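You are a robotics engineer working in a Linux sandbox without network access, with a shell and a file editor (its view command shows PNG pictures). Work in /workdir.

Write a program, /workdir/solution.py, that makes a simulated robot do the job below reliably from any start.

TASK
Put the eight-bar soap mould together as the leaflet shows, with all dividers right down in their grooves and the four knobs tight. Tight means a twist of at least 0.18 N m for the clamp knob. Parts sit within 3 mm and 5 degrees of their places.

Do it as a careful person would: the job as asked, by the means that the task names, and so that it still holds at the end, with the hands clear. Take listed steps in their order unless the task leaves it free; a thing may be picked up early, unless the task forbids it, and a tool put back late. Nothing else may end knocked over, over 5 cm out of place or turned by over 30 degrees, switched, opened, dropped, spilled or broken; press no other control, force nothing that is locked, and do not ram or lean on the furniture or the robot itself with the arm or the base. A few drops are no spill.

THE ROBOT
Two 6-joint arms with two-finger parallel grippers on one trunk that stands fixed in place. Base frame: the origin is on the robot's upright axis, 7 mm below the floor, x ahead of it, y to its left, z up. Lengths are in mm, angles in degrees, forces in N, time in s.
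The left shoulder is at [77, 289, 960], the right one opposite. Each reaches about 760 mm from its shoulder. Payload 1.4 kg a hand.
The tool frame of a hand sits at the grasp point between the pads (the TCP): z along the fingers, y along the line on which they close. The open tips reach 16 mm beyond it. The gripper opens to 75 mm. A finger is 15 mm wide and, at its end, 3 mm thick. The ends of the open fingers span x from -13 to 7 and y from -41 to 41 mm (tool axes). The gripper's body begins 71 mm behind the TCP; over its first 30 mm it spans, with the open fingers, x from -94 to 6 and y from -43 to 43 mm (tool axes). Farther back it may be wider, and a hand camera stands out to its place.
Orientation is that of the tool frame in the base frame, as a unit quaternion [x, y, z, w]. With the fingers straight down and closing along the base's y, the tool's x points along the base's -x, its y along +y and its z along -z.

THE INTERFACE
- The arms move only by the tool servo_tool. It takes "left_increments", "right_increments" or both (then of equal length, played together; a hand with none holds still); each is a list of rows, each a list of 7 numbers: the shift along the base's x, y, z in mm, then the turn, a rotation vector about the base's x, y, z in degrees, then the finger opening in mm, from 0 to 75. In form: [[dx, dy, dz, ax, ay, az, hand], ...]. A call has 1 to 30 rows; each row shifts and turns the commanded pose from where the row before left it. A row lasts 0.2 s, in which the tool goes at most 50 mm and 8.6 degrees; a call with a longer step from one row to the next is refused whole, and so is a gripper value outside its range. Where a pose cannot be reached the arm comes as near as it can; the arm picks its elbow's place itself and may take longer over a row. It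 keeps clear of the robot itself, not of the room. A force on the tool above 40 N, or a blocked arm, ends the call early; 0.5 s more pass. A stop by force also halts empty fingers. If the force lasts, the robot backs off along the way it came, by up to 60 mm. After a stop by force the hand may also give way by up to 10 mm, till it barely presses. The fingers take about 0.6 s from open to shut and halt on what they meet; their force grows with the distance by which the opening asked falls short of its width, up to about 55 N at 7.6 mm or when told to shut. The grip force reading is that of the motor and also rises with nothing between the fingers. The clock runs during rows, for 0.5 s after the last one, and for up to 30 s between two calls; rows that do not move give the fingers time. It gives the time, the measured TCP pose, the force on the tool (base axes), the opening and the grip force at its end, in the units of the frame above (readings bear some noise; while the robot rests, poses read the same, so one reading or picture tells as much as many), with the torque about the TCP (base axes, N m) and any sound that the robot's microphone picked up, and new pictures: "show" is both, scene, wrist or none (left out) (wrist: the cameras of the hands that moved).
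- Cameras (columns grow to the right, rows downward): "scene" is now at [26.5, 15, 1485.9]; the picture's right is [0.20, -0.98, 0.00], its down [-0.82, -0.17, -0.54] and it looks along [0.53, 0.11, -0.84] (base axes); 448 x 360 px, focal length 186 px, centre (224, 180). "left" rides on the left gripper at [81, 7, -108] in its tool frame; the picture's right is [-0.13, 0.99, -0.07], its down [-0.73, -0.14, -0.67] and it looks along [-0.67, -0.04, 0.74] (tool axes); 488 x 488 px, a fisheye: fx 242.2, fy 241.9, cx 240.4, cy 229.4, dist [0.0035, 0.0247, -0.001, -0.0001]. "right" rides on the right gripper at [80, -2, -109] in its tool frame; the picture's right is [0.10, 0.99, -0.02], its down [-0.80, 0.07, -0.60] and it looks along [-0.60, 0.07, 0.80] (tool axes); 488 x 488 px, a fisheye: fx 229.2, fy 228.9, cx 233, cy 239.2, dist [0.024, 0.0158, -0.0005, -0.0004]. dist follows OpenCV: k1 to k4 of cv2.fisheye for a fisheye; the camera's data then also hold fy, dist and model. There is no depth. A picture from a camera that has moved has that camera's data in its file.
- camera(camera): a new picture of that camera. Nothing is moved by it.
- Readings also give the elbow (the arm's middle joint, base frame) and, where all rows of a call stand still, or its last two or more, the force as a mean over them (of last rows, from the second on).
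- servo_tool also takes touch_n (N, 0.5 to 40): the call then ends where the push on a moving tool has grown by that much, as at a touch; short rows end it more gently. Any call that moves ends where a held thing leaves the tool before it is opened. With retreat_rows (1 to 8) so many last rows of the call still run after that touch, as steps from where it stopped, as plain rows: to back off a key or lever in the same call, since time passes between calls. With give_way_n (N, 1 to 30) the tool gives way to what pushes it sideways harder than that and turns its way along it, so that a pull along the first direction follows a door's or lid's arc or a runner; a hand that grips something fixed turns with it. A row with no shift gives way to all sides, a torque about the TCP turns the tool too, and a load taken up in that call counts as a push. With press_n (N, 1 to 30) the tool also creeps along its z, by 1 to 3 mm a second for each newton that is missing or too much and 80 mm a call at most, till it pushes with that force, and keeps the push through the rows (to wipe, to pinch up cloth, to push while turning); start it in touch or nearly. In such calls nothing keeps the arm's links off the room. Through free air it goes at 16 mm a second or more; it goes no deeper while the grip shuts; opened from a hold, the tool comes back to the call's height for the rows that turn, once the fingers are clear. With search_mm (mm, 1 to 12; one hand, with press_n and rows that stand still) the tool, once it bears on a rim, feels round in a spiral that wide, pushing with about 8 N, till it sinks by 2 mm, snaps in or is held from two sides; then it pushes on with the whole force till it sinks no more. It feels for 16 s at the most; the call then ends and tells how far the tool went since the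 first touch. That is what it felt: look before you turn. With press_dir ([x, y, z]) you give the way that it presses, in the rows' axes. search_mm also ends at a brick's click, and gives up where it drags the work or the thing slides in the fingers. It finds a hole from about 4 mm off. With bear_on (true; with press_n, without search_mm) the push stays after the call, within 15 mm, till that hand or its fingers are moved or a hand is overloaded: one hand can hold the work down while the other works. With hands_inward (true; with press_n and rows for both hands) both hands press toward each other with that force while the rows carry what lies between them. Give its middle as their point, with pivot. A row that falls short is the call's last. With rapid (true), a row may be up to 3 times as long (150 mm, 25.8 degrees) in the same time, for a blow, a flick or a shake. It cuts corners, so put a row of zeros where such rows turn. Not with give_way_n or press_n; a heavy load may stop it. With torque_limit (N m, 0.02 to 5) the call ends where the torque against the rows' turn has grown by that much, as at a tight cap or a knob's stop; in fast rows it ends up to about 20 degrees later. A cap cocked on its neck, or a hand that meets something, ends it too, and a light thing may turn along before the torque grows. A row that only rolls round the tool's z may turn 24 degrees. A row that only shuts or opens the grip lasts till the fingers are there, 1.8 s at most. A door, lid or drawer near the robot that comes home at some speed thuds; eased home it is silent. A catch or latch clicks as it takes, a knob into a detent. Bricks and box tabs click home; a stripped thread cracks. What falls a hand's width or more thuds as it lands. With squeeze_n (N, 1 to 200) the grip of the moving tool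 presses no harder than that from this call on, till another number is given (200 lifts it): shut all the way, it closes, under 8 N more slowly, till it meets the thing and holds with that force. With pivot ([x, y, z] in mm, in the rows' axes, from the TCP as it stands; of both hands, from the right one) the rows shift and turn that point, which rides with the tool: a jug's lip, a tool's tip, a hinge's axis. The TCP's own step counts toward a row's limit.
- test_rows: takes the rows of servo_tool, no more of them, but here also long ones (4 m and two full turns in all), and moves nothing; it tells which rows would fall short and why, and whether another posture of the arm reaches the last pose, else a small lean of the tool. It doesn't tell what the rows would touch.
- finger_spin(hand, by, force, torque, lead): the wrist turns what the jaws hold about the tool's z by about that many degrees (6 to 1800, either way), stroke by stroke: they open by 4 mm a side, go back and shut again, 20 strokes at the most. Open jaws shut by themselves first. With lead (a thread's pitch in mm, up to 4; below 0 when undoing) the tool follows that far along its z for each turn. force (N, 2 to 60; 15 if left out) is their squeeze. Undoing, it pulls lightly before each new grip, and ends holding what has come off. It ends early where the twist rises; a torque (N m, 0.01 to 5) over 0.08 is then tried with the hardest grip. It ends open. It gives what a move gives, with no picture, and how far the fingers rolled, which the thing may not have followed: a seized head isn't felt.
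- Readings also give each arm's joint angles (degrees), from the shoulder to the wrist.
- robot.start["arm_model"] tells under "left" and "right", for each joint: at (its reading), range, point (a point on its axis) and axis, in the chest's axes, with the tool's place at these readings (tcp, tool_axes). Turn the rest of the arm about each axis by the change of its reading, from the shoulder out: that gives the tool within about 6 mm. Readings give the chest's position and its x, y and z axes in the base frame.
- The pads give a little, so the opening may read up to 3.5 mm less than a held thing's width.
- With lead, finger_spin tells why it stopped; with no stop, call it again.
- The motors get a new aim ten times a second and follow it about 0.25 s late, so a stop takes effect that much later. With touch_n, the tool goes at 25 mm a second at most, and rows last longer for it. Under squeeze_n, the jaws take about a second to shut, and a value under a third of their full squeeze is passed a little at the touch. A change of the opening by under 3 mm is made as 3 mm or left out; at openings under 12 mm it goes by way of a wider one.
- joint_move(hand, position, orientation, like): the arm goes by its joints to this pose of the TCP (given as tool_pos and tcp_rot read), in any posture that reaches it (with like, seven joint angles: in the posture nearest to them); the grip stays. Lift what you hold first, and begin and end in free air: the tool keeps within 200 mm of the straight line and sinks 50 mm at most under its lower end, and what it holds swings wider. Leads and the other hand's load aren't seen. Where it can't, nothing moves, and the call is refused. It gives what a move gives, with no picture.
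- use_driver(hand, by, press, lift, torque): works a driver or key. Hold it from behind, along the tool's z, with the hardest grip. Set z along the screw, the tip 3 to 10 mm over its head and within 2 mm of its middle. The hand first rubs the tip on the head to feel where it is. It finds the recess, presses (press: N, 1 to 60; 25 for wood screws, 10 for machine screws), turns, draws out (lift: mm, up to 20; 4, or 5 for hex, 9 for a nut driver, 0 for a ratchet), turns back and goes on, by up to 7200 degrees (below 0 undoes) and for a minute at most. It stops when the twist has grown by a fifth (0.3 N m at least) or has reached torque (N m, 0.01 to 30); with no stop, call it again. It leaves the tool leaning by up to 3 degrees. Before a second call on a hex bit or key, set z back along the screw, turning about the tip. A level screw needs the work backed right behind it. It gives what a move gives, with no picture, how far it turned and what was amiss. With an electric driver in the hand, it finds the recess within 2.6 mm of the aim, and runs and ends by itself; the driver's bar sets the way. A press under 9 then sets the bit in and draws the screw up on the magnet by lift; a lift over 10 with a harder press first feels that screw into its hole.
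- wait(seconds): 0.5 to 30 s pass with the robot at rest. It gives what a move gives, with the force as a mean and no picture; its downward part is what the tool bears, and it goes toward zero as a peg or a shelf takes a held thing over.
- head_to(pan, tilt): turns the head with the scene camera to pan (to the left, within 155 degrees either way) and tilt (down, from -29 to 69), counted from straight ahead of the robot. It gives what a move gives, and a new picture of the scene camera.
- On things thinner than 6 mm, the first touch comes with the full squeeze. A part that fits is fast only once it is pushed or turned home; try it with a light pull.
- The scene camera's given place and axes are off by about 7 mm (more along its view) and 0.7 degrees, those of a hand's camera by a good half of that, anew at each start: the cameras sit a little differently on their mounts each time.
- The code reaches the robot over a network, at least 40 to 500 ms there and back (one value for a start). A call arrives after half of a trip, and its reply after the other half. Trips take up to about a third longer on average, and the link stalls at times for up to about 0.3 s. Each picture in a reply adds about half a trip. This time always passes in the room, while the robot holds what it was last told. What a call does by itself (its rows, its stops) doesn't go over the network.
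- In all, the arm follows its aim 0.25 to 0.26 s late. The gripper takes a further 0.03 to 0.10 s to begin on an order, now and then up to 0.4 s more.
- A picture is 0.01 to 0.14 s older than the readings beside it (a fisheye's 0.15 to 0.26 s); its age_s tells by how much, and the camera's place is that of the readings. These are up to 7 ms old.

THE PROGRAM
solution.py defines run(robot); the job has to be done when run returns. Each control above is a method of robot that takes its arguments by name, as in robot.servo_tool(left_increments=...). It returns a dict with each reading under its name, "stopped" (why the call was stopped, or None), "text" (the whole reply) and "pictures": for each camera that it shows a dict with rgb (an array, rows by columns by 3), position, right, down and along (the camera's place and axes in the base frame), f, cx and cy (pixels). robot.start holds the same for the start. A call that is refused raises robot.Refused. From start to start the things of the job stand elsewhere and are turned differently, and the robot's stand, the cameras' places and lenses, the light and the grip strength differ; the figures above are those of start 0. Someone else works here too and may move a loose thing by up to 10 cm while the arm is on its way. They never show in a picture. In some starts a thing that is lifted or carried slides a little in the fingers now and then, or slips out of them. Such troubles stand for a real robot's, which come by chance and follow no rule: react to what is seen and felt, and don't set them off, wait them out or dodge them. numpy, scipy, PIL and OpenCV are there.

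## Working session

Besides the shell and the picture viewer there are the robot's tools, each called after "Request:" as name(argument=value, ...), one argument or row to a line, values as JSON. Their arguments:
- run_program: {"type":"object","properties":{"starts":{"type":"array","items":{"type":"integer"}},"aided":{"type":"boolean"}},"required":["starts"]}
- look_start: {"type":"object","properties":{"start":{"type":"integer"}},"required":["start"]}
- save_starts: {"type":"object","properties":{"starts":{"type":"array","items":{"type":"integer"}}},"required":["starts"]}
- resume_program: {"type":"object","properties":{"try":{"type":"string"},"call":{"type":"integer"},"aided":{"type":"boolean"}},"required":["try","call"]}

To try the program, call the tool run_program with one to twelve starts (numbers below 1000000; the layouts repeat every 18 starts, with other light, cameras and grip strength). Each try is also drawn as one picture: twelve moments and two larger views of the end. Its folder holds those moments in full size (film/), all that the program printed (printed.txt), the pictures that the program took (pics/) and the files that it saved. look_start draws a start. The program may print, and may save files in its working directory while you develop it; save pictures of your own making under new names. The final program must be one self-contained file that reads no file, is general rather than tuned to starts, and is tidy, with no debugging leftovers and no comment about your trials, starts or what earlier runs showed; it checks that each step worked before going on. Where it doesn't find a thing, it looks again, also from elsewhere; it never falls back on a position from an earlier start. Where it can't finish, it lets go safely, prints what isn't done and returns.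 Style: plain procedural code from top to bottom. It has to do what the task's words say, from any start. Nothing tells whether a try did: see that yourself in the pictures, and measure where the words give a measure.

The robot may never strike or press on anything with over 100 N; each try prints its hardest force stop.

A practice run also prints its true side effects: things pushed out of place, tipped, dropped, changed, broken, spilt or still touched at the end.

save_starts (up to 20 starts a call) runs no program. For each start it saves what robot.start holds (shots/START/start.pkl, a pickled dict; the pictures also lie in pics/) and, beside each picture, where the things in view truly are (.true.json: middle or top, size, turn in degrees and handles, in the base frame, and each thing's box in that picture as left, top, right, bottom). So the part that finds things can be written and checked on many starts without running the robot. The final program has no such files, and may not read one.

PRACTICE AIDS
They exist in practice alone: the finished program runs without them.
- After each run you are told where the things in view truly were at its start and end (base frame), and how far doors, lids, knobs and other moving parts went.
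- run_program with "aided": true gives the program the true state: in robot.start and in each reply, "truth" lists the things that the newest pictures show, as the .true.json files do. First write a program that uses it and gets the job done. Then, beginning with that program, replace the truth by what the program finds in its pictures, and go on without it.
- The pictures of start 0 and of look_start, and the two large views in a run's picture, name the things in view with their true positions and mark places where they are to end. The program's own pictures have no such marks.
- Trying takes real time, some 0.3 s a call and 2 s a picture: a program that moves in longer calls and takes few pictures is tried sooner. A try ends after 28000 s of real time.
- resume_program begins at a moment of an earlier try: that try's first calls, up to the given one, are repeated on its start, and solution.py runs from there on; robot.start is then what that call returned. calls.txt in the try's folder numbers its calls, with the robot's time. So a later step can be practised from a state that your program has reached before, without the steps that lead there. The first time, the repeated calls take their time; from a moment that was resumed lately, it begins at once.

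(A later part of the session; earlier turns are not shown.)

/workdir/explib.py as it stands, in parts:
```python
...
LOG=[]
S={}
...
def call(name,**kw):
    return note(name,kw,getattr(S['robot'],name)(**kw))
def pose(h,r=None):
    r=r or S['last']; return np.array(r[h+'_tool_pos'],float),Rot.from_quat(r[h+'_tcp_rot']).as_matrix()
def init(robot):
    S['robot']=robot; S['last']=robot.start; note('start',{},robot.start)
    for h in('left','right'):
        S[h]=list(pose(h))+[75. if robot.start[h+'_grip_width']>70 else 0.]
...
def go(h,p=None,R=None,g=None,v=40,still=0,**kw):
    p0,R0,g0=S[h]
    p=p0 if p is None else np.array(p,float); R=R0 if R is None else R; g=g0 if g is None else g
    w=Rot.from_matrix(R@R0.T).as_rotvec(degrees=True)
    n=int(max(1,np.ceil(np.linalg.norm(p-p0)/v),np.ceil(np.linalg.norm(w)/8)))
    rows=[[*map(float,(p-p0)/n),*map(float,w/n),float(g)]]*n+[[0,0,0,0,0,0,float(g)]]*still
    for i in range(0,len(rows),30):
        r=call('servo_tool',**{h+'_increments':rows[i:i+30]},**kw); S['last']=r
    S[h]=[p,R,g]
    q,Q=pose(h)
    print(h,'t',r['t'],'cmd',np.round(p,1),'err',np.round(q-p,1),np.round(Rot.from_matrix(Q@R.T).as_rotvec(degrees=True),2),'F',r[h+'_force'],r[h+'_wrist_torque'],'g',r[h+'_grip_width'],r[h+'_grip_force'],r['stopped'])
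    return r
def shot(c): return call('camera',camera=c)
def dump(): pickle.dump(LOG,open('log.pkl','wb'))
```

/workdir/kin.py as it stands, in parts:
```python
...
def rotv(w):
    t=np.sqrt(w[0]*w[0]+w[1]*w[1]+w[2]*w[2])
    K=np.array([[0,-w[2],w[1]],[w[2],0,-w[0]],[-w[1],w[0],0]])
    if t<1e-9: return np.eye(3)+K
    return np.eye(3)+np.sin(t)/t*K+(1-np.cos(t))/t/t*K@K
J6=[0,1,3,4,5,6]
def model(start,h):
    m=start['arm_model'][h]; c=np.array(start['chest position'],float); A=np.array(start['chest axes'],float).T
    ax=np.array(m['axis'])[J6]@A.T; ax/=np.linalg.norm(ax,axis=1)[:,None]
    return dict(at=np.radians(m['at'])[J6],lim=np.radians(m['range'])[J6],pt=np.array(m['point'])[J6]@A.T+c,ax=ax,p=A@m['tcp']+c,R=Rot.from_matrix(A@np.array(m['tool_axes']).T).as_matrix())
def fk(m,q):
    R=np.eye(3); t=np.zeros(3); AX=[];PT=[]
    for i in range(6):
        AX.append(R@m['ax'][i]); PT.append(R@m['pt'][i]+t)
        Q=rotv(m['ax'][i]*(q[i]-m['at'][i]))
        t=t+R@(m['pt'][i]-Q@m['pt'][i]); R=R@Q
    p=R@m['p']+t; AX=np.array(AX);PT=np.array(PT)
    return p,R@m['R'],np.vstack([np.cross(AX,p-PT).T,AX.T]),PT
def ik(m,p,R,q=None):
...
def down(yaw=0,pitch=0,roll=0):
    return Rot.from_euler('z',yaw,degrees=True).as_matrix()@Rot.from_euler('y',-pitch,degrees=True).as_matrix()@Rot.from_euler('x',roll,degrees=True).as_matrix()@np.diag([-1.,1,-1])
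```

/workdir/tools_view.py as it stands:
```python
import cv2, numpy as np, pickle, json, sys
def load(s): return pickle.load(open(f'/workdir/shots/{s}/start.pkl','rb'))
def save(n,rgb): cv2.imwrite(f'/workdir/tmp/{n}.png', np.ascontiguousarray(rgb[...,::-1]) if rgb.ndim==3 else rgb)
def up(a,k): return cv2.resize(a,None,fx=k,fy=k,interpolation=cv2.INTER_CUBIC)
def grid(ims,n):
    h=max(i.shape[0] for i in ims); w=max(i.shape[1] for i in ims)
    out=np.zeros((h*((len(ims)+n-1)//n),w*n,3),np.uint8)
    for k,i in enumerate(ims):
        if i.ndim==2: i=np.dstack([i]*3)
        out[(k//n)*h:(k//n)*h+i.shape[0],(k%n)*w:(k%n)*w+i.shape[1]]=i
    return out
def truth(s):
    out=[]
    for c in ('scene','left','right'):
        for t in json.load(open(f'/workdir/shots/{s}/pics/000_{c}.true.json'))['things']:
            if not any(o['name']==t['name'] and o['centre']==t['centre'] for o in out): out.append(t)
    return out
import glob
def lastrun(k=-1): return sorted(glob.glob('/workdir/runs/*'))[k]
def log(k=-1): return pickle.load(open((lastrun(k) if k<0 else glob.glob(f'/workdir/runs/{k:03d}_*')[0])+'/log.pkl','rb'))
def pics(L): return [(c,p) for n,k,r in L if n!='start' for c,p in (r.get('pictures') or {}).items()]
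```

View /workdir/tmp/a.png

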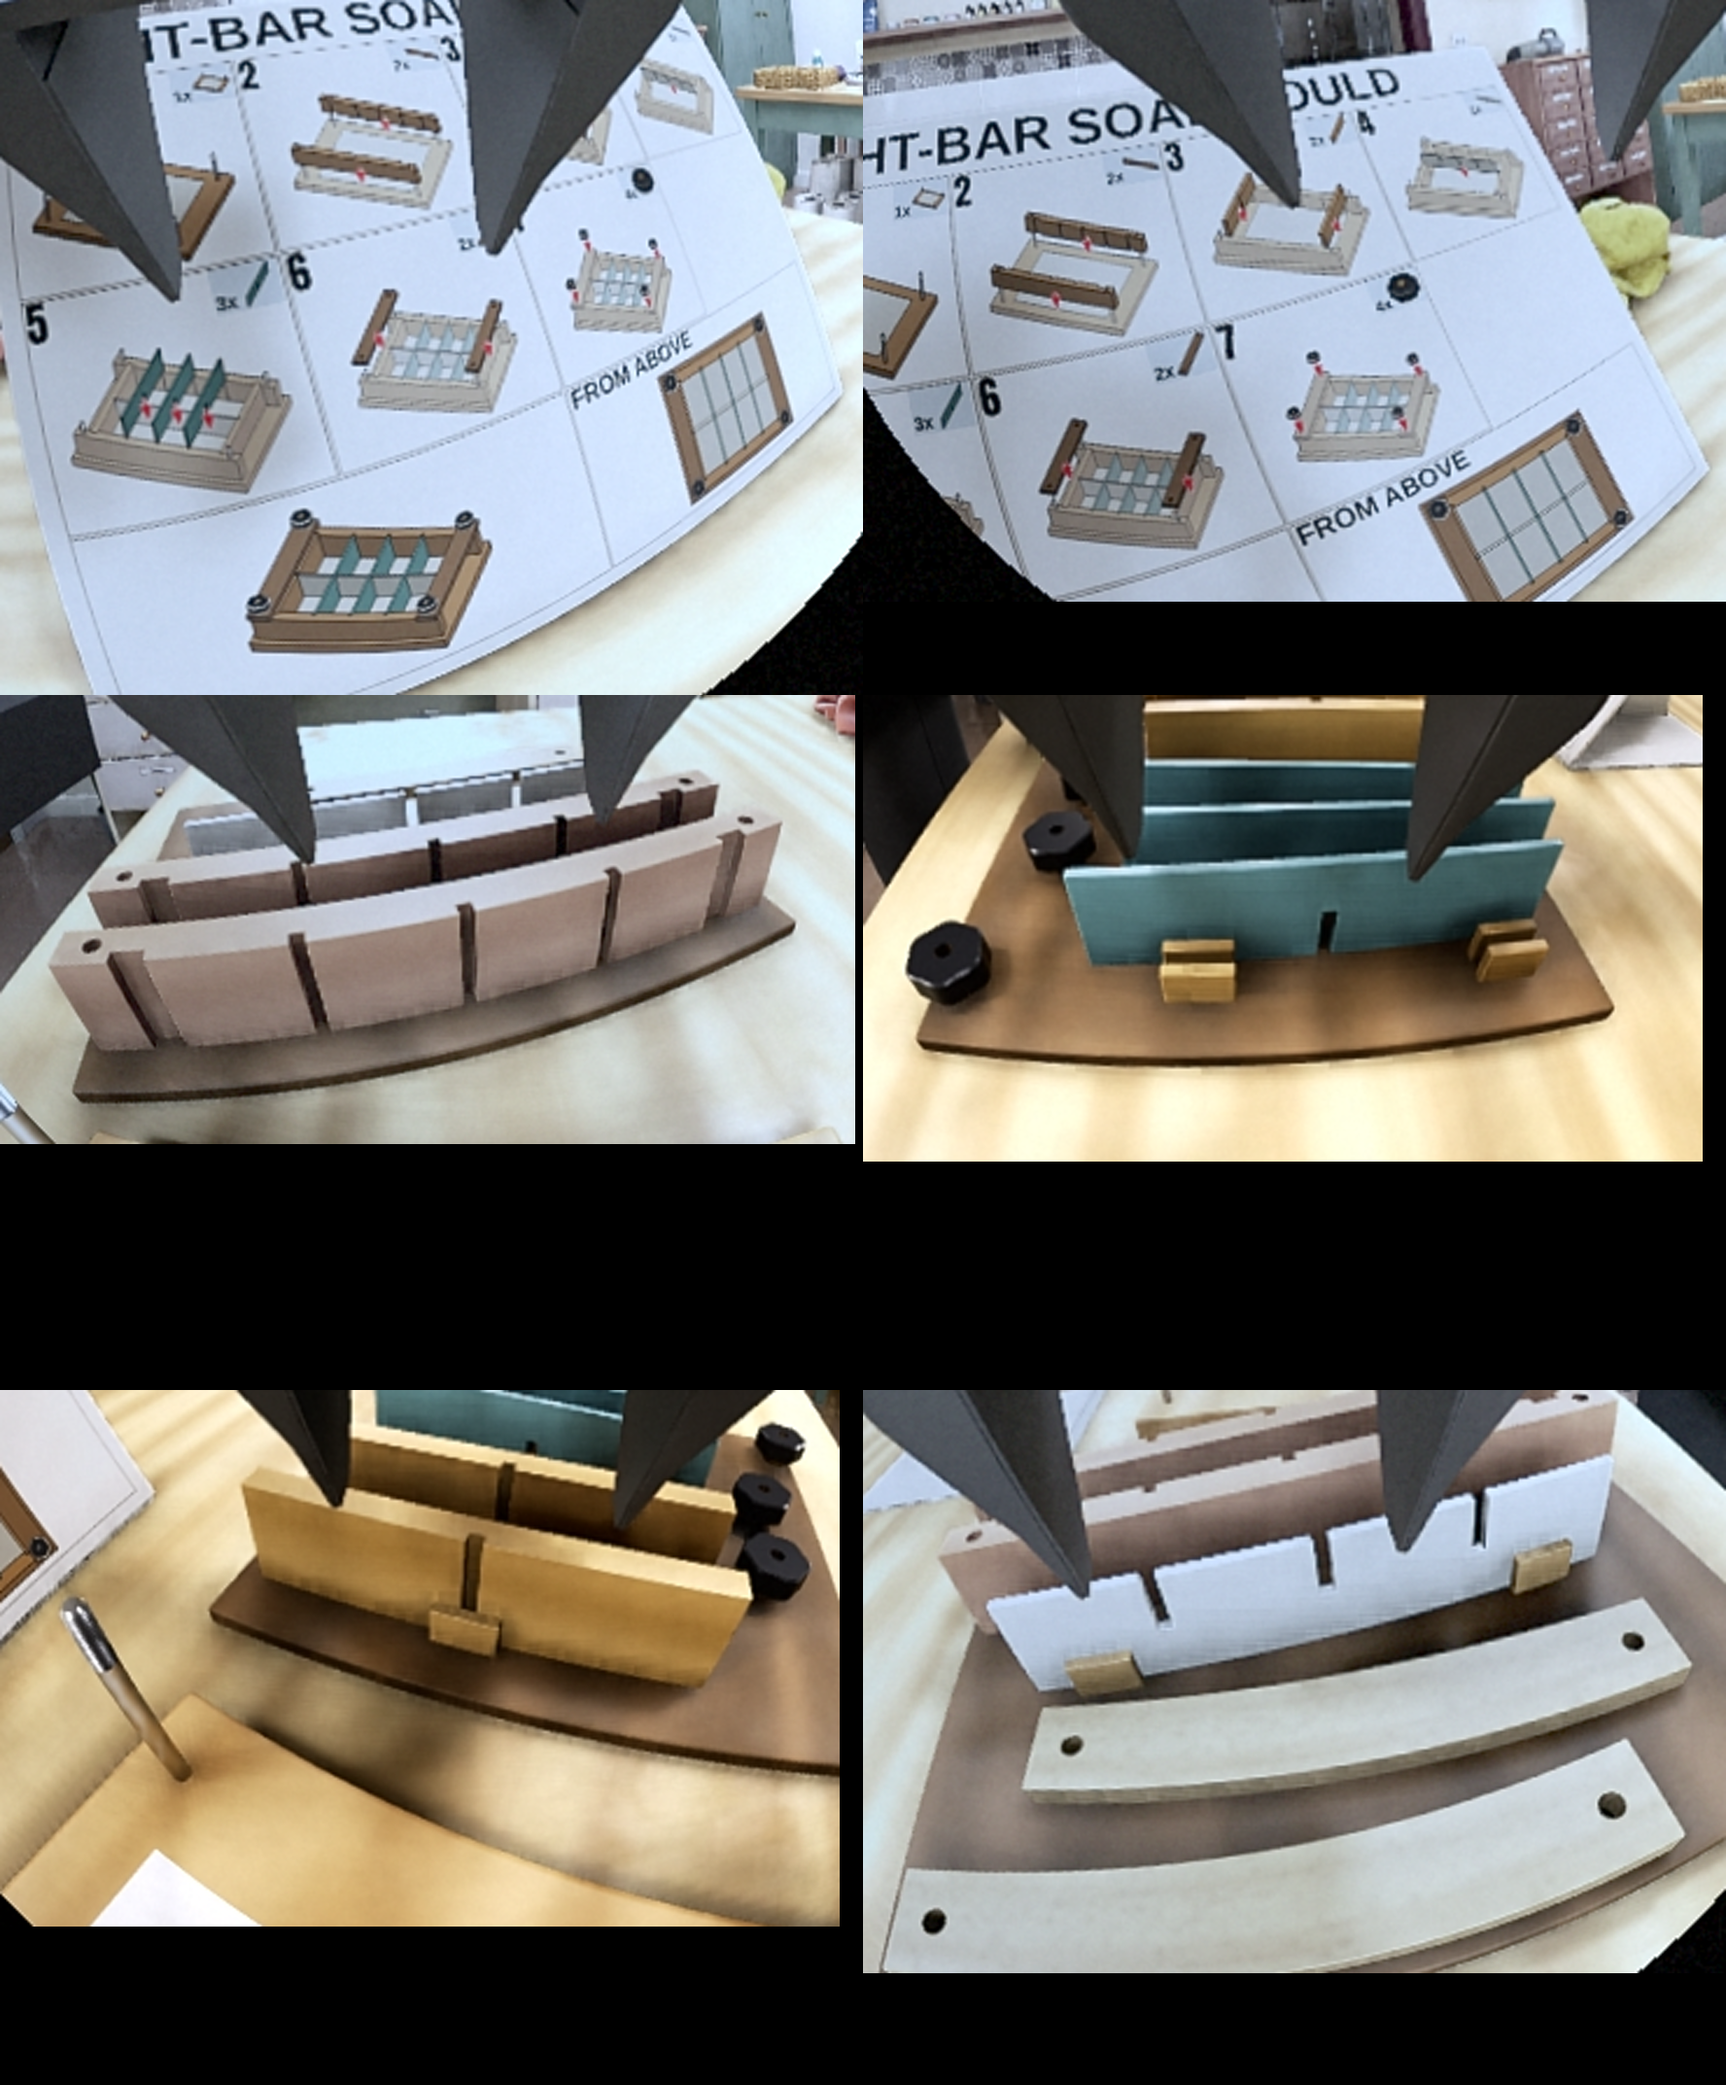

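```bash
cd /workdir; cat >> explib.py <<'E'
def qmeas(m,h,r):
    q=np.radians(r[h+'_joint angles'])[J6]; p,R=pose(h,r)
    a,A,J,_=fk(m,q)
    e=np.r_[(p-a)/0.06,Rot.from_matrix(R@A.T).as_rotvec()/0.0006,np.zeros(6)]
    H=np.vstack([J[:3]/0.06,J[3:]/0.0006,np.eye(6)/0.0005])
    return q+np.linalg.lstsq(H,e,rcond=None)[0]
JL=[]
def goq(m,h,qs,g=None,**kw):
    p0,R0,g0=S[h]; g=g0 if g is None else g; rows=[]
    for q in qs:
        p,R,_,_=fk(m,q); rows.append([*map(float,p-p0),*map(float,Rot.from_matrix(R@R0.T).as_rotvec(degrees=True)),float(g)]); p0,R0=p,R
    r=call('servo_tool',**{h+'_increments':rows},**kw); S['last']=r; S[h]=[p0,R0,g]
    qm=qmeas(m,h,r); J=fk(m,qm)[2]
    JL.append(np.r_[r['t'],np.degrees(qs[-1]),np.degrees(qm),J.T@np.r_[np.array(r[h+'_force'])/1000,r[h+'_wrist_torque']]])
    return r
E
cat kin.py explib.py > solution.py; cat >> solution.py <<'E'
def run(robot):
    init(robot)
    h='left'; m=model(robot.start,h)
    try:
        go(h,[380,200,900],down(0,0))
        go(h,[440,100,880],down(-20,0))
        q,_=ik(m,*S[h][:2])
        for d,n,st in ((0.15,22,0),(-0.15,26,0),(0.15,26,3),(-0.05,5,0),(-1,4,0),(0,3,10),(1,4,0),(0,3,10),(0.05,20,0)):
            for i in range(n):
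                q=q+np.radians(d)*np.array([1,-1,1,-1,1,1]); goq(m,h,[q]*(1+st))
    finally: np.save('jl.npy',np.array(JL)); dump()
E
python3 -c "import matplotlib; print(matplotlib.__version__)"; python3 -c "import numba"; python3 -c "import torch"; python3 -c "import sklearn"; python3 --version
```

```text
Python 3.13.15
Traceback (most recent call last):
  File "<string>", line 1, in <module>
    import matplotlib; print(matplotlib.__version__)
    ^^^^^^^^^^^^^^^^^
ModuleNotFoundError: No module named 'matplotlib'
Traceback (most recent call last):
  File "<string>", line 1, in <module>
    import numba
ModuleNotFoundError: No module named 'numba'
Traceback (most recent call last):
  File "<string>", line 1, in <module>
    import torch
ModuleNotFoundError: No module named 'torch'
Traceback (most recent call last):
  File "<string>", line 1, in <module>
    import sklearn
ModuleNotFoundError: No module named 'sklearn'
```

Request:
run_program(
  starts=[0,4],
)

```text
start 0: the program ran to its end; ended at 117 s after 115 calls; force stops 0; side effects: none; picture: runs/005_start0/film.png
truly, at the start (base frame, mm): mould base middle [423.0, 66.0, 791.0], turned -88.0 degrees; grooved side middle [404.0, 344.0, 777.0], turned -162.0 degrees; clamp bar middle [396.0, 487.0, 760.0], turned -73.0 degrees; grooved side middle [418.0, 302.0, 777.0], turned -162.0 degrees; clamp bar middle [377.0, 426.0, 760.0], turned -77.0 degrees; long divider middle [391.0, 385.0, 777.0], turned -162.0 degrees; end board middle [476.0, -158.0, 777.0], turned 98.0 degrees; end board middle [482.0, -201.0, 777.0], turned 98.0 degrees; cross divider middle [490.0, -259.0, 777.0], turned -175.0 degrees; cross divider middle [495.0, -287.0, 777.0], turned -172.0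 degrees; cross divider middle [488.0, -318.0, 777.0], turned -169.0 degrees; clamp knob middle [308.0, -156.0, 757.0], turned 25.0 degrees; clamp knob middle [369.0, -229.0, 764.0], turned -92.0 degrees; clamp knob middle [373.0, -281.0, 764.0], turned 162.0 degrees; clamp knob middle [357.0, -353.0, 764.0], turned -157.0 degrees; long parts board middle [390.0, 386.0, 759.0], turned -72.0 degrees
truly, at the end (base frame, mm): mould base middle [423.0, 66.0, 791.0], turned -88.0 degrees; grooved side middle [404.0, 344.0, 777.0], turned -162.0 degrees; clamp bar middle [396.0, 487.0, 760.0], turned -73.0 degrees; grooved side middle [418.0, 302.0, 777.0], turned -162.0 degrees; clamp bar middle [377.0, 426.0, 760.0], turned -77.0 degrees; long divider middle [391.0, 385.0, 777.0], turned -162.0 degrees; end board middle [476.0, -158.0, 777.0], turned 98.0 degrees; end board middle [482.0, -201.0, 777.0], turned 98.0 degrees; cross divider middle [490.0, -259.0, 777.0], turned -175.0 degrees; cross divider middle [495.0, -287.0, 777.0], turned -172.0 degrees; cross divider middle [488.0, -318.0, 777.0], turned -169.0 degrees; clamp knob middle [308.0, -156.0, 757.0], turned 25.0 degrees; clamp knob middle [369.0, -229.0, 764.0], turned -92.0 degrees; clamp knob middle [373.0, -281.0, 764.0], turned 162.0 degrees; clamp knob middle [357.0, -353.0, 764.0], turned -157.0 degrees; soap mould leaflet middle [706.0, 69.0, 879.0], turned -79.0 degrees
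left t 1.4 cmd [380. 200. 900.] err [-0.7  0.2  3.1] [ 0.46 -0.34  0.46] F [-0.1, -0.7, 1.8] [0.06, 0.07, 0.04] g 75.0 0.2 None
left t 2.5 cmd [440. 100. 880.] err [2.8 0.5 2.8] [ 0.01 -0.58  0.55] F [-6.5, 4.1, -1.4] [0.01, -0.14, 0.01] g 75.0 0.0 None

start 4: the program ran to its end; ended at 126 s after 115 calls; force stops 0; side effects: none; picture: runs/005_start4/film.png
truly, at the start (base frame, mm): mould base middle [456.0, -63.0, 780.0], turned -114.0 degrees; grooved side middle [485.0, 214.0, 766.0], turned 167.0 degrees; clamp bar middle [499.0, 360.0, 749.0], turned 77.0 degrees; grooved side middle [474.0, 173.0, 766.0], turned 166.0 degrees; clamp bar middle [505.0, 297.0, 749.0], turned 76.0 degrees; long divider middle [495.0, 256.0, 766.0], turned 166.0 degrees; end board middle [416.0, -276.0, 766.0], turned 87.0 degrees; end board middle [400.0, -336.0, 766.0], turned 85.0 degrees; cross divider middle [404.0, -367.0, 766.0], turned 173.0 degrees; cross divider middle [393.0, -421.0, 766.0], turned 175.0 degrees; cross divider middle [376.0, -438.0, 766.0], turned 173.0 degrees; clamp knob middle [280.0, -284.0, 753.0], turned 31.0 degrees; clamp knob middle [265.0, -326.0, 753.0], turned -117.0 degrees; clamp knob middle [259.0, -397.0, 753.0], turned -115.0 degrees; clamp knob middle [240.0, -460.0, 753.0], turned -13.0 degrees; short parts board middle [367.0, -375.0, 748.0], turned -95.0 degrees
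truly, at the end (base frame, mm): mould base middle [456.0, -63.0, 780.0], turned -114.0 degrees; grooved side middle [485.0, 214.0, 766.0], turned 167.0 degrees; clamp bar middle [499.0, 360.0, 749.0], turned 77.0 degrees; grooved side middle [474.0, 173.0, 766.0], turned 166.0 degrees; clamp bar middle [505.0, 297.0, 749.0], turned 76.0 degrees; long divider middle [495.0, 256.0, 766.0], turned 166.0 degrees; end board middle [416.0, -276.0, 766.0], turned 87.0 degrees; end board middle [400.0, -336.0, 766.0], turned 85.0 degrees; cross divider middle [404.0, -367.0, 766.0], turned 173.0 degrees; cross divider middle [393.0, -421.0, 766.0], turned 175.0 degrees; cross divider middle [376.0, -438.0, 766.0], turned 173.0 degrees; clamp knob middle [280.0, -284.0, 753.0], turned 31.0 degrees; clamp knob middle [265.0, -326.0, 753.0], turned -117.0 degrees; clamp knob middle [259.0, -397.0, 753.0], turned -115.0 degrees; clamp knob middle [240.0, -460.0, 753.0], turned -13.0 degrees; long parts board middle [495.0, 257.0, 748.0], turned -104.0 degrees
left t 1.8 cmd [380. 200. 900.] err [-4.9  3.4  0.1] [ 0.57  0.23 -0.23] F [-1.8, 0.1, -1.0] [0.04, 0.11, -0.04] g 75.0 0.0 None
left t 3.0 cmd [440. 100. 880.] err [0.9 2.7 2.7] [ 0.07 -0.94  0.66] F [-7.3, 4.9, -1.8] [0.01, -0.05, 0.06] g 75.0 0.1 None
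```

```bash
cd /workdir; cat >> tools_view.py <<'E'
def plot(ys,w=800,h=200,x=None,title='',lim=None):
    im=np.full((h,w,3),255,np.uint8); lo=min(np.min(y) for y in ys); hi=max(np.max(y) for y in ys)
    if lim: lo,hi=lim
    Y=lambda y:h-8-(np.asarray(y)-lo)/(hi-lo+1e-9)*(h-16)
    if lo<0<hi: cv2.line(im,(0,int(Y(0))),(w,int(Y(0))),(200,200,200))
    for y,c in zip(ys,[(255,0,0),(0,150,0),(0,0,255),(0,0,0),(200,0,200),(0,180,180)]):
        X=np.linspace(5,w-5,len(y)) if x is None else 5+(x-np.min(x))/(np.ptp(x)+1e-9)*(w-10)
        P=np.c_[X,Y(y)].astype(np.int32); cv2.polylines(im,[P],False,c,1,cv2.LINE_AA)
        for p in P: cv2.circle(im,tuple(map(int,p)),1,c,-1)
    cv2.putText(im,f'{title} {lo:.2f}..{hi:.2f}',(5,12),0,.45,(0,0,0)); cv2.rectangle(im,(0,0),(w-1,h-1),(0,0,0))
    return im
E
python3 -c "
from tools_view import *
A=[np.load(lastrun(k)+'/jl.npy') for k in(-2,-1)]
save('a',grid([plot([a[:,1+j]-a[:,7+j],-a[:,13+j]*(0.7 if j<3 else 5),(a[:,7+j]-a[:,7+j].mean())*.5],h=170,title=f'j{j+1} cmd-q, tau, q/2') for j in range(6) for a in A],2))
"
```

```text
(no output)
```

View /workdir/tmp/a.png

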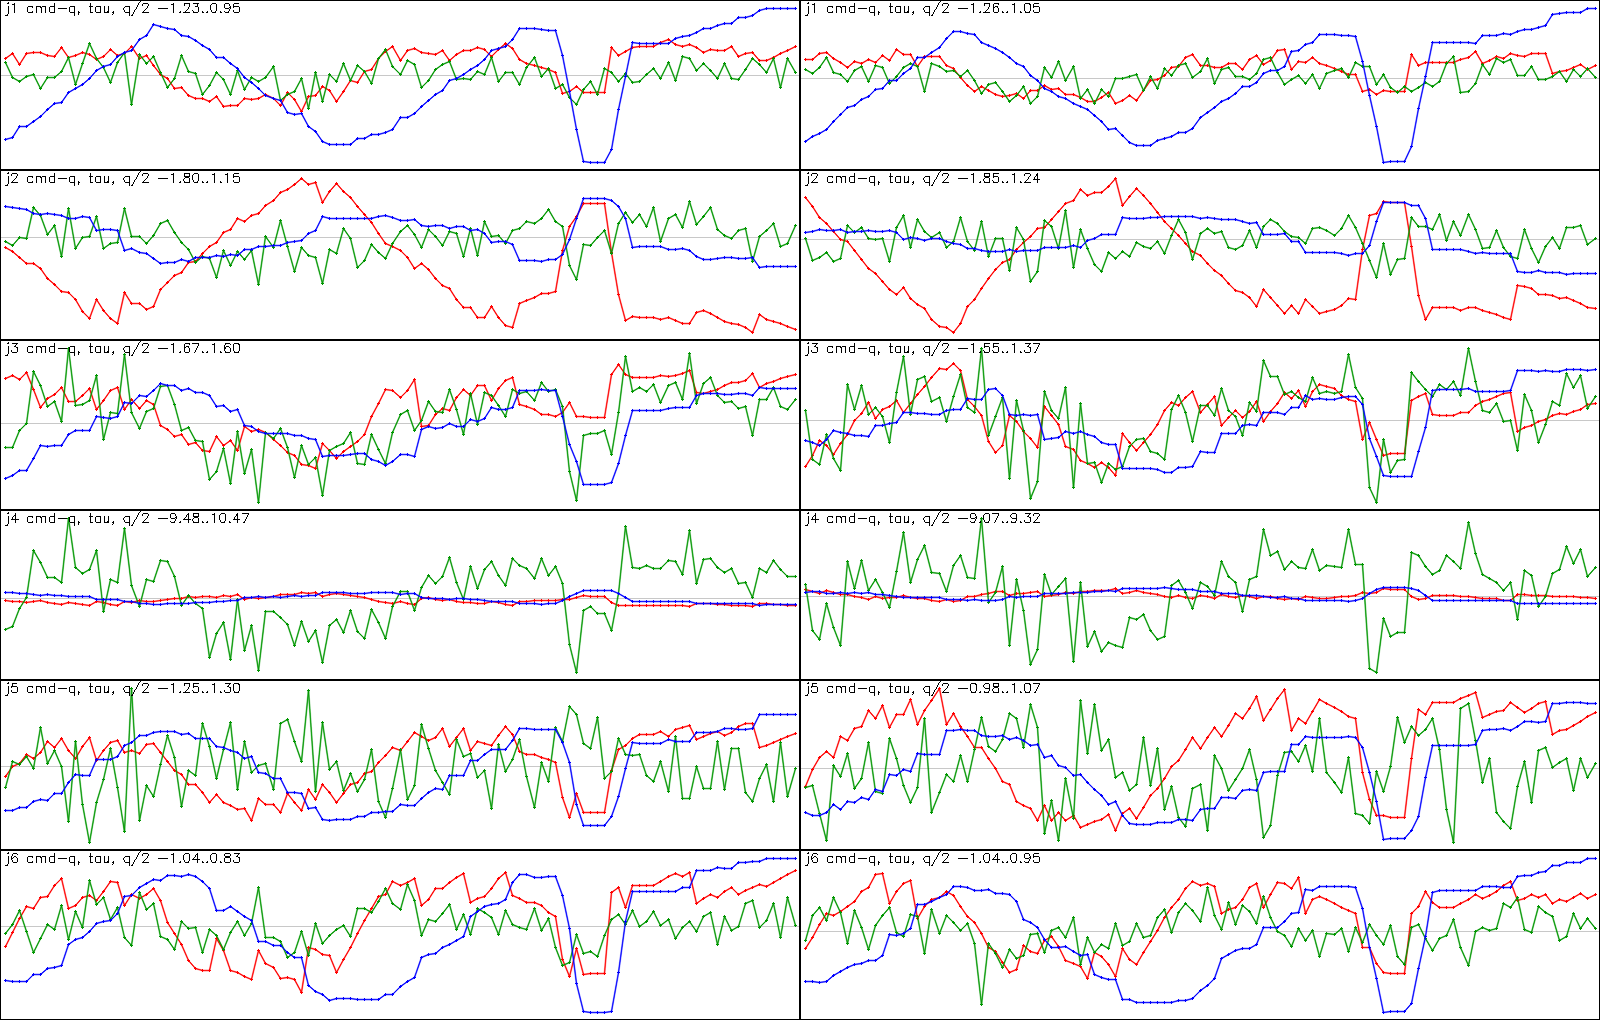

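```bash
cd /workdir; python3 -c "
from tools_view import *
np.set_printoptions(precision=2,suppress=True,linewidth=200,floatmode='fixed')
a=np.load(lastrun(-2)+'/jl.npy')
for i in list(range(18,62))+list(range(72,113)): print(i,'%5.2f'%(a[i,1]-a[i-1,1]),' '.join('%4d'%x for x in 100*(a[i,7:13]-a[i-1,7:13])*[1,-1,1,-1,1,1]),'|',' '.join('%4d'%x for x in 100*(a[i,1:7]-a[i,7:13])*[1,-1,1,-1,1,1]))
"
```

```text
18  0.15    4   -7   -6   -6   11    1 |   41  126   51   51   27   38
19  0.15   32   16   35   42   20   19 |   23  124   31   24   21   33
20  0.15   10    2   -2    0    0   10 |   28  137   48   40   36   38
21  0.15   29   20   22   19   12    8 |   13  131   41   35   38   45
22 -0.15   -3   18   29    0    1   -1 |    1   98   -3   21   22   31
23 -0.15   -8   -1   -5   -3    0   11 |   -5   85  -12   10    8    4
24 -0.15   -1   -2    0    2    0    0 |  -18   72  -27   -7   -7   -9
25 -0.15  -15   -9  -19  -13   -8   -1 |  -17   66  -22   -8  -13  -22
26 -0.15   -3    5    6    3    1    3 |  -28   46  -44  -27  -30  -41
27 -0.15  -11  -13  -17  -30  -15   -5 |  -32   45  -41  -11  -29  -51
28 -0.15  -14    0    1    5    0  -11 |  -33   29  -57  -32  -43  -54
29 -0.15  -11   -3  -12  -13    1  -15 |  -36   17  -60  -34  -59  -54
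30 -0.15  -22   -7  -47  -26  -27  -54 |  -29    9  -27  -22  -47  -14
31 -0.15   -1    4    4    5   -2    0 |  -43  -10  -47  -43  -59  -29
32 -0.15  -16   -8  -27  -30   -9    9 |  -42  -16  -35  -27  -64  -53
33 -0.15  -14    6    7   10   -7  -12 |  -42  -37  -58  -53  -72  -56
34 -0.15  -24  -22  -67  -72  -17  -10 |  -33  -30   -5    4  -69  -60
35 -0.15  -13   -2   -3    4    4  -11 |  -34  -42  -17  -14  -89  -64
36 -0.15  -16  -11  -20  -27  -50  -50 |  -32  -46  -11   -2  -53  -29
37 -0.15  -20    0   -6    5   -4    0 |  -27  -61  -19  -22  -63  -45
38 -0.15   -9   -4   -1   -1  -16   -9 |  -32  -72  -33  -35  -62  -50
39 -0.15   -5    0   -1    1    0   -2 |  -42  -86  -46  -52  -76  -63
40 -0.15  -33  -10    0  -17  -47  -15 |  -24  -91  -61  -49  -44  -62
41 -0.15   -5   -5   -8   -9    0  -13 |  -33 -101  -67  -55  -59  -64
42 -0.15    1   -1    3    6    0    0 |  -50 -114  -86  -76  -73  -80
43 -0.15  -35  -27  -12  -26  -50  -69 |  -30 -102  -88  -65  -38  -26
44 -0.15  -16  -11   -7   -2    0  -13 |  -28 -105  -96  -77  -54  -28
45 -0.15  -28  -52  -69  -62  -38   -8 |  -15  -68  -41  -29  -30  -35
46 -0.15   -8    5    0    8   -1  -14 |  -22  -88  -57  -52  -43  -35
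47 -0.15    0    0    0    0    0    5 |  -37 -104  -73  -66  -59  -56
48  0.15    0    0    0    0    0    0 |  -22  -89  -58  -51  -44  -41
49  0.15    0    2    5    3    0    0 |   -7  -76  -48  -40  -29  -26
50  0.15   17   -1    3    1   12   -2 |  -10  -60  -37  -26  -27   -8
51  0.15    0    0    0    0    0    0 |    4  -45  -22  -11  -12    6
52  0.15   11   -1  -23   -7   11    0 |    8  -28   15   11   -8   20
53  0.15    0   -5  -11   -9    0    0 |   23   -8   42   36    6   35
54  0.15    4   -4  -14   -2    2   12 |   33   11   71   53   18   38
55  0.15    8    9   16    9    2    0 |   40   16   69   59   31   54
56  0.15   34    8   29   33   20   20 |   20   23   54   40   25   49
57  0.15    0    1    0   -1    0   10 |   34   37   69   56   41   53
58  0.15   11   -5   -8   -4    0   10 |   38   57   93   76   56   57
59  0.15   20   23  114  101   22   47 |   33   49   -6  -10   48   24
60  0.15   16    4   11   15   20    7 |   31   60   -3  -10   43   31
61  0.15   16   -1   -7   -3   10    1 |   29   76   19    7   47   45
72  0.15   21   11    8    7   27   42 |   38  170   97   80   53   37
73  0.15   31   60   72   57   42   18 |   22  124   40   38   25   33
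74 -0.05    0    0    0    0    0    0 |   17  119   35   33   20   28
75 -0.05    0    0    0    0   -4   -5 |   13  114   30   28   20   29
76 -0.05   -2    3    7    1    0   -1 |   10  105   18   21   14   25
77 -0.05   -2   -5   -5   -3   -1    3 |    8  106   18   20   11   16
78 -0.05    0    0    0    0    0    0 |    3  101   13   15    6   11
79 -1.00  -70  -22 -109  -87  -41  -47 |  -26   23   23    2  -51  -41
80 -1.00 -103  -54 -121 -109  -67  -80 |  -22  -21   45   12  -84  -61
81 -1.00 -105  -80  -68  -74 -139 -133 |  -16  -41   14  -12  -45  -27
82 -1.00  -92  -76 -101  -74  -69  -69 |  -24  -65   15  -37  -75  -58
83  0.00    0    0    1   -1    0    0 |  -23  -65   13  -36  -75  -58
84  0.00    0    0    0    0    0    0 |  -23  -65   13  -36  -75  -58
85  0.00    0    0    0    0    0    0 |  -23  -65   13  -36  -75  -58
86  1.00   36    5    8   10   29    0 |   39   28  105   53   -5   41
87  1.00  111   21   78   68   65   94 |   28  107  126   85   28   46
88  1.00   95   49  121   98   94  124 |   33  158  104   86   34   22
89  1.00   93  107  106  103   87   73 |   39  150   97   82   47   48
90  0.00   -1   -1    0    0   -5    0 |   41  151   97   81   52   49
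91  0.00    0    0    0    0    0    0 |   41  151   97   81   52   49
92  0.00    0    0    0    0    0    0 |   41  151   97   81   52   49
93  0.05    0    0    0    0    0    0 |   46  156  102   86   57   54
94  0.05    0    9    8   11   13    0 |   50  151   99   80   49   59
95  0.05   12    0    3   -1   -6    0 |   43  157  100   86   60   63
96  0.05    7    0   -1    0    0    8 |   40  163  107   90   64   59
97  0.05    1    5    0   -1    1    0 |   44  163  111   97   68   64
98  0.05    9   25   51   40   29   42 |   39  142   65   61   43   27
99  0.05   12    8    7    4    0    0 |   32  138   62   61   49   33
100  0.05    0    0    0    0    0    0 |   37  143   67   66   54   38
101  0.05    6   -2    1    1    1    8 |   35  151   71   70   58   34
102  0.05    5   -2   -5   -1   11   -2 |   35  159   81   77   51   42
103  0.05    0    0    0    0    0    0 |   40  164   86   82   56   47
104  0.05   19    2    4    4   -4   14 |   26  166   86   83   66   37
105  0.05    0    0    0    0    0    0 |   31  171   91   88   71   42
106  0.05    4   -3   -8   -9    5    1 |   32  179  105  102   71   46
107  0.05   15   37   33   46   45    1 |   21  147   77   61   30   50
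108  0.05    6   -3   -2   -1    1    8 |   20  155   84   67   34   47
109  0.05    0    1    0    0    0    0 |   25  159   90   72   39   52
110  0.05    0    0    0    0    0    0 |   30  164   95   77   44   57
111  0.05    0    0    0    0    0    0 |   35  169  100   82   49   62
112  0.05    0    0    0    0    0    0 |   40  174  105   87   54   67
```

Request:
save_starts(
  starts=[18,19,20,21,22,23,24,25,26,27,28,29,30,31,32,33,34,35,36,54],
)

```text
shots/18: start.pkl, pics/000_scene.true.json, pics/000_right.true.json, pics/000_left.true.json
shots/19: start.pkl, pics/000_scene.true.json, pics/000_right.true.json, pics/000_left.true.json
shots/20: start.pkl, pics/000_scene.true.json, pics/000_right.true.json, pics/000_left.true.json
shots/21: start.pkl, pics/000_scene.true.json, pics/000_right.true.json, pics/000_left.true.json
shots/22: start.pkl, pics/000_scene.true.json, pics/000_right.true.json, pics/000_left.true.json
shots/23: start.pkl, pics/000_scene.true.json, pics/000_right.true.json, pics/000_left.true.json
shots/24: start.pkl, pics/000_scene.true.json, pics/000_right.true.json, pics/000_left.true.json
shots/25: start.pkl, pics/000_scene.true.json, pics/000_right.true.json, pics/000_left.true.json
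shots/26: start.pkl, pics/000_scene.true.json, pics/000_right.true.json, pics/000_left.true.json
shots/27: start.pkl, pics/000_scene.true.json, pics/000_right.true.json, pics/000_left.true.json
shots/28: start.pkl, pics/000_scene.true.json, pics/000_right.true.json, pics/000_left.true.json
shots/29: start.pkl, pics/000_scene.true.json, pics/000_right.true.json, pics/000_left.true.json
shots/30: start.pkl, pics/000_scene.true.json, pics/000_right.true.json, pics/000_left.true.json
shots/31: start.pkl, pics/000_scene.true.json, pics/000_right.true.json, pics/000_left.true.json
shots/32: start.pkl, pics/000_scene.true.json, pics/000_right.true.json, pics/000_left.true.json
shots/33: start.pkl, pics/000_scene.true.json, pics/000_right.true.json, pics/000_left.true.json
shots/34: start.pkl, pics/000_scene.true.json, pics/000_right.true.json, pics/000_left.true.json
shots/35: start.pkl, pics/000_scene.true.json, pics/000_right.true.json, pics/000_left.true.json
shots/36: start.pkl, pics/000_scene.true.json, pics/000_right.true.json, pics/000_left.true.json
shots/54: start.pkl, pics/000_scene.true.json, pics/000_right.true.json, pics/000_left.true.json
```

```bash
cd /workdir; cat > plan.py <<'E'
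from tools_view import *
def plan(i,T=None):
    im=np.full((260,520,3),255,np.uint8)
    T=T or truth(i); f=lambda P: np.c_[280-P[:,1]*0.36,275-P[:,0]*0.36]
    for t in T:
        a=np.radians(t['yaw']); u=np.array([np.cos(a),np.sin(a)]); v=np.array([-u[1],u[0]]); c=np.array(t['centre'][:2]); sx,sy=t['size'][0]/2,t['size'][1]/2
        P=np.array([c+u*sx+v*sy,c+u*sx-v*sy,c-u*sx-v*sy,c-u*sx+v*sy])
        col={'grooved side':(200,0,0),'clamp bar':(150,150,0),'long divider':(0,0,0),'end board':(255,128,0),'cross divider':(0,150,150),'clamp knob':(0,0,0),'mould base':(0,0,255)}.get(t['name'],(180,180,180))
        cv2.polylines(im,[(f(P)*8).astype(np.int32)],True,col,1,cv2.LINE_AA,3)
        if t['name'] in('grooved side',): cv2.polylines(im,[(f(np.array([c,c+v*20]))*8).astype(np.int32)],True,col,1,cv2.LINE_AA,3)
        if t['name'] in('end board',): cv2.polylines(im,[(f(np.array([c,c+u*20]))*8).astype(np.int32)],True,col,1,cv2.LINE_AA,3)
    for y in(300,-300): cv2.circle(im,tuple(f(np.array([[60,y]]))[0].astype(int)),4,(0,0,0),-1)
    cv2.putText(im,str(i),(10,20),0,0.6,(0,0,0))
    return im
if __name__=='__main__':
    S=[int(a) for a in sys.argv[1:]]
    for i in S:
        T=truth(i); b=[t for t in T if t['name']=='mould base'][0]
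        print(i,b['centre'],b['size'][0],b['yaw'],b['foot_top_z'][0],[(t['name'],t['tilt']) for t in T if t['tilt']>0])
    save('c',grid([plan(i) for i in S],3))
E
python3 plan.py $(seq 18 33) 36 54
```

```text
18 [423.0, 66.0, 791.0] 303.0 -88.0 747.0 [('clamp knob', 7)]
19 [430.0, 41.0, 787.0] 293.0 76.0 744.0 []
20 [338.0, 20.0, 781.0] 289.0 -83.0 739.0 [('clamp knob', 41)]
21 [466.0, 141.0, 790.0] 311.0 -82.0 745.0 []
22 [456.0, -63.0, 780.0] 298.0 -114.0 736.0 []
23 [471.0, 150.0, 774.0] 296.0 -91.0 730.0 []
24 [475.0, 10.0, 780.0] 319.0 -98.0 733.0 []
25 [377.0, 251.0, 791.0] 282.0 -74.0 750.0 [('clamp knob', 7)]
26 [511.0, 107.0, 786.0] 307.0 -98.0 741.0 []
27 [458.0, 121.0, 787.0] 303.0 -178.0 742.0 []
28 [393.0, 152.0, 796.0] 325.0 -7.0 748.0 []
29 [489.0, 99.0, 795.0] 323.0 -95.0 747.0 []
30 [464.0, 158.0, 791.0] 286.0 -89.0 749.0 [('clamp knob', 7)]
31 [365.0, 227.0, 773.0] 279.0 -70.0 732.0 [('clamp bar', 9)]
32 [470.0, 133.0, 781.0] 297.0 -109.0 737.0 [('clamp knob', 41)]
33 [507.0, 205.0, 791.0] 290.0 173.0 748.0 []
36 [423.0, 66.0, 791.0] 303.0 -88.0 747.0 [('clamp knob', 7)]
54 [423.0, 66.0, 791.0] 303.0 -88.0 747.0 [('clamp knob', 7)]
```

View /workdir/tmp/c.png

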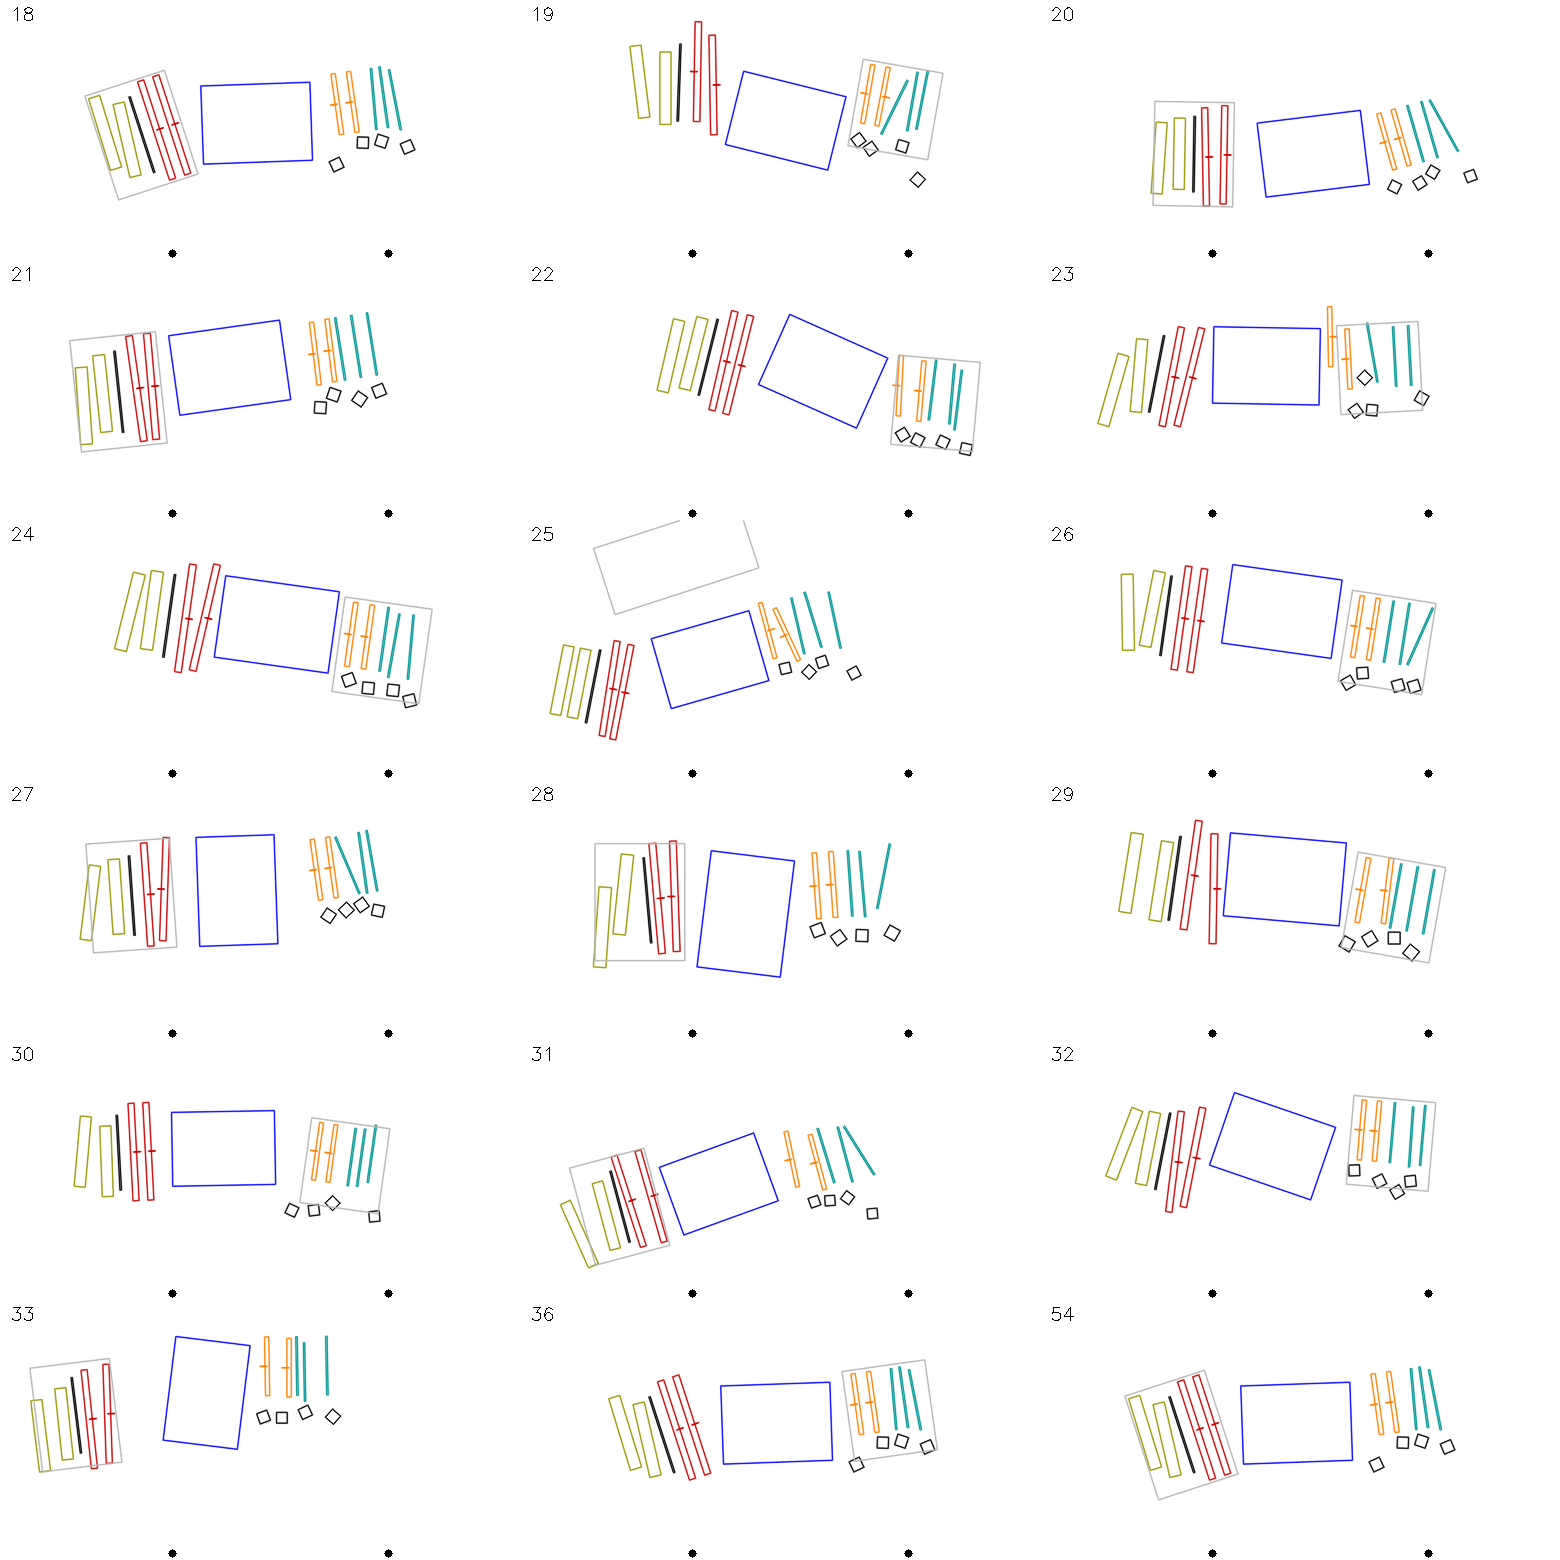

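```bash
cd /workdir; cat kin.py explib.py > solution.py; cat >> solution.py <<'E'
def run(robot):
    init(robot)
    M={h:model(robot.start,h) for h in('left','right')}
    rng=np.random.default_rng(0)
    T=robot.start['truth']; b=np.array([t for t in T if t['name']=='mould base'][0]['centre'])
    def look(h,p,R,g=None):
        q,mg=ik(M[h],np.array(p,float),R)
        if mg.min()<3: return False
        p0,R0,_=S[h]
        w=Rot.from_matrix(R@R0.T).as_rotvec()
        for u in np.linspace(0,1,8)[1:]:
            if ik(M[h],p0+u*(p-p0),rotv(w*u)@R0)[1].min()<1: return False
        go(h,p,R,g,still=2); shot(h); return True
    try:
        t0=time.time()
        go('right',[300,-450,950],down(0,0))
        h='left'; m=M[h]
        go(h,[380,200,900],down(0,0))
        go(h,[420,120,880],down(-20,0))
        q,_=ik(m,*S[h][:2])
        if abs(b[0]-423)<1:
          for j in range(6):
            for d in [.25]*14+[-.25]*14:
                q=q.copy(); q[j]+=np.radians(d)*(.5 if j==0 else 1); goq(m,h,[q])
        W=np.radians([.5,1.6,1.1,1,.9,.7])
        for mode in range(4):
            for i in range(10):
                qq=q+np.radians(rng.normal(size=6)*.7)
                if mode==0: qs=[qq]*3
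                if mode==1: qs=[qq+W*a*(-1)**k for k,a in enumerate(np.linspace(1.6,0,16))]
                if mode==2: qs=[qq+W*a*(-1)**(k//2) for k,a in enumerate(np.linspace(1.4,0,24))]
                if mode==3: qs=[qq-W*a*np.array([1,1,-1,1,1,1]) for a in (3,3,3,2,1,0,0)]
                goq(m,h,qs)
        print('TIME',time.time()-t0,len(LOG),S['last']['t']); t0=time.time()
        for h,sg in(('left',1),('right',-1)):
            parts=np.mean([t['centre'] for t in T if t['name'] in (('grooved side','clamp bar') if sg>0 else ('end board','cross divider'))],0)
            n=0
            for k in range(300):
                u=rng.uniform(); tgt=b*u+parts*(1-u); az=np.degrees(np.arctan2(tgt[1]-sg*300,tgt[0]-60))
                p=np.r_[tgt[:2]+rng.normal(size=2)*40,rng.uniform(875,950)]
                if p[0]<330 or p[0]>560: continue
                n+=look(h,p,down(az,rng.uniform(-20,40),rng.uniform(-20,20))@rotv(np.radians([0,0,rng.uniform(-70,70)])))
                if n==14: break
            go(h,[360,sg*300,900],down(0,0)); go(h,[300,sg*450,950],down(0,0))
        call('head_to',pan=5,tilt=60)
        print('TIME',time.time()-t0,len(LOG),S['last']['t']); t0=time.time()
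        go('left',[380,200,920],down(-20,0));go('left',[370,50,900],down(0,0)); shot('left')
        go('right',[380,-250,920],down(20,10)); look('right',[370,-70,910],down(80,35))
        go('left',g=20,still=4); shot('left'); shot('right')
        go('left',R=down(-45,0),g=75,still=2); shot('left'); shot('right')
        go('left',R=down(-90,0),g=40,still=2); shot('left'); shot('right')
        go('left',g=0,still=4); shot('left'); shot('right')
        print('TIME',time.time()-t0,len(LOG),S['last']['t']); t0=time.time()
        a=np.random.rand(1000,1000); a@a; [np.exp(a) for i in range(100)]; import os; print('TIME',time.time()-t0,os.cpu_count())
    finally: np.save('jl.npy',np.array(JL)); dump()
E
sed -i "s/^    print(h,'t',r\['t'\]/    if r['stopped'] or 'out of reach' in r['text']: print(h,'t',r['t']/" solution.py
```

```text
(no output)
```

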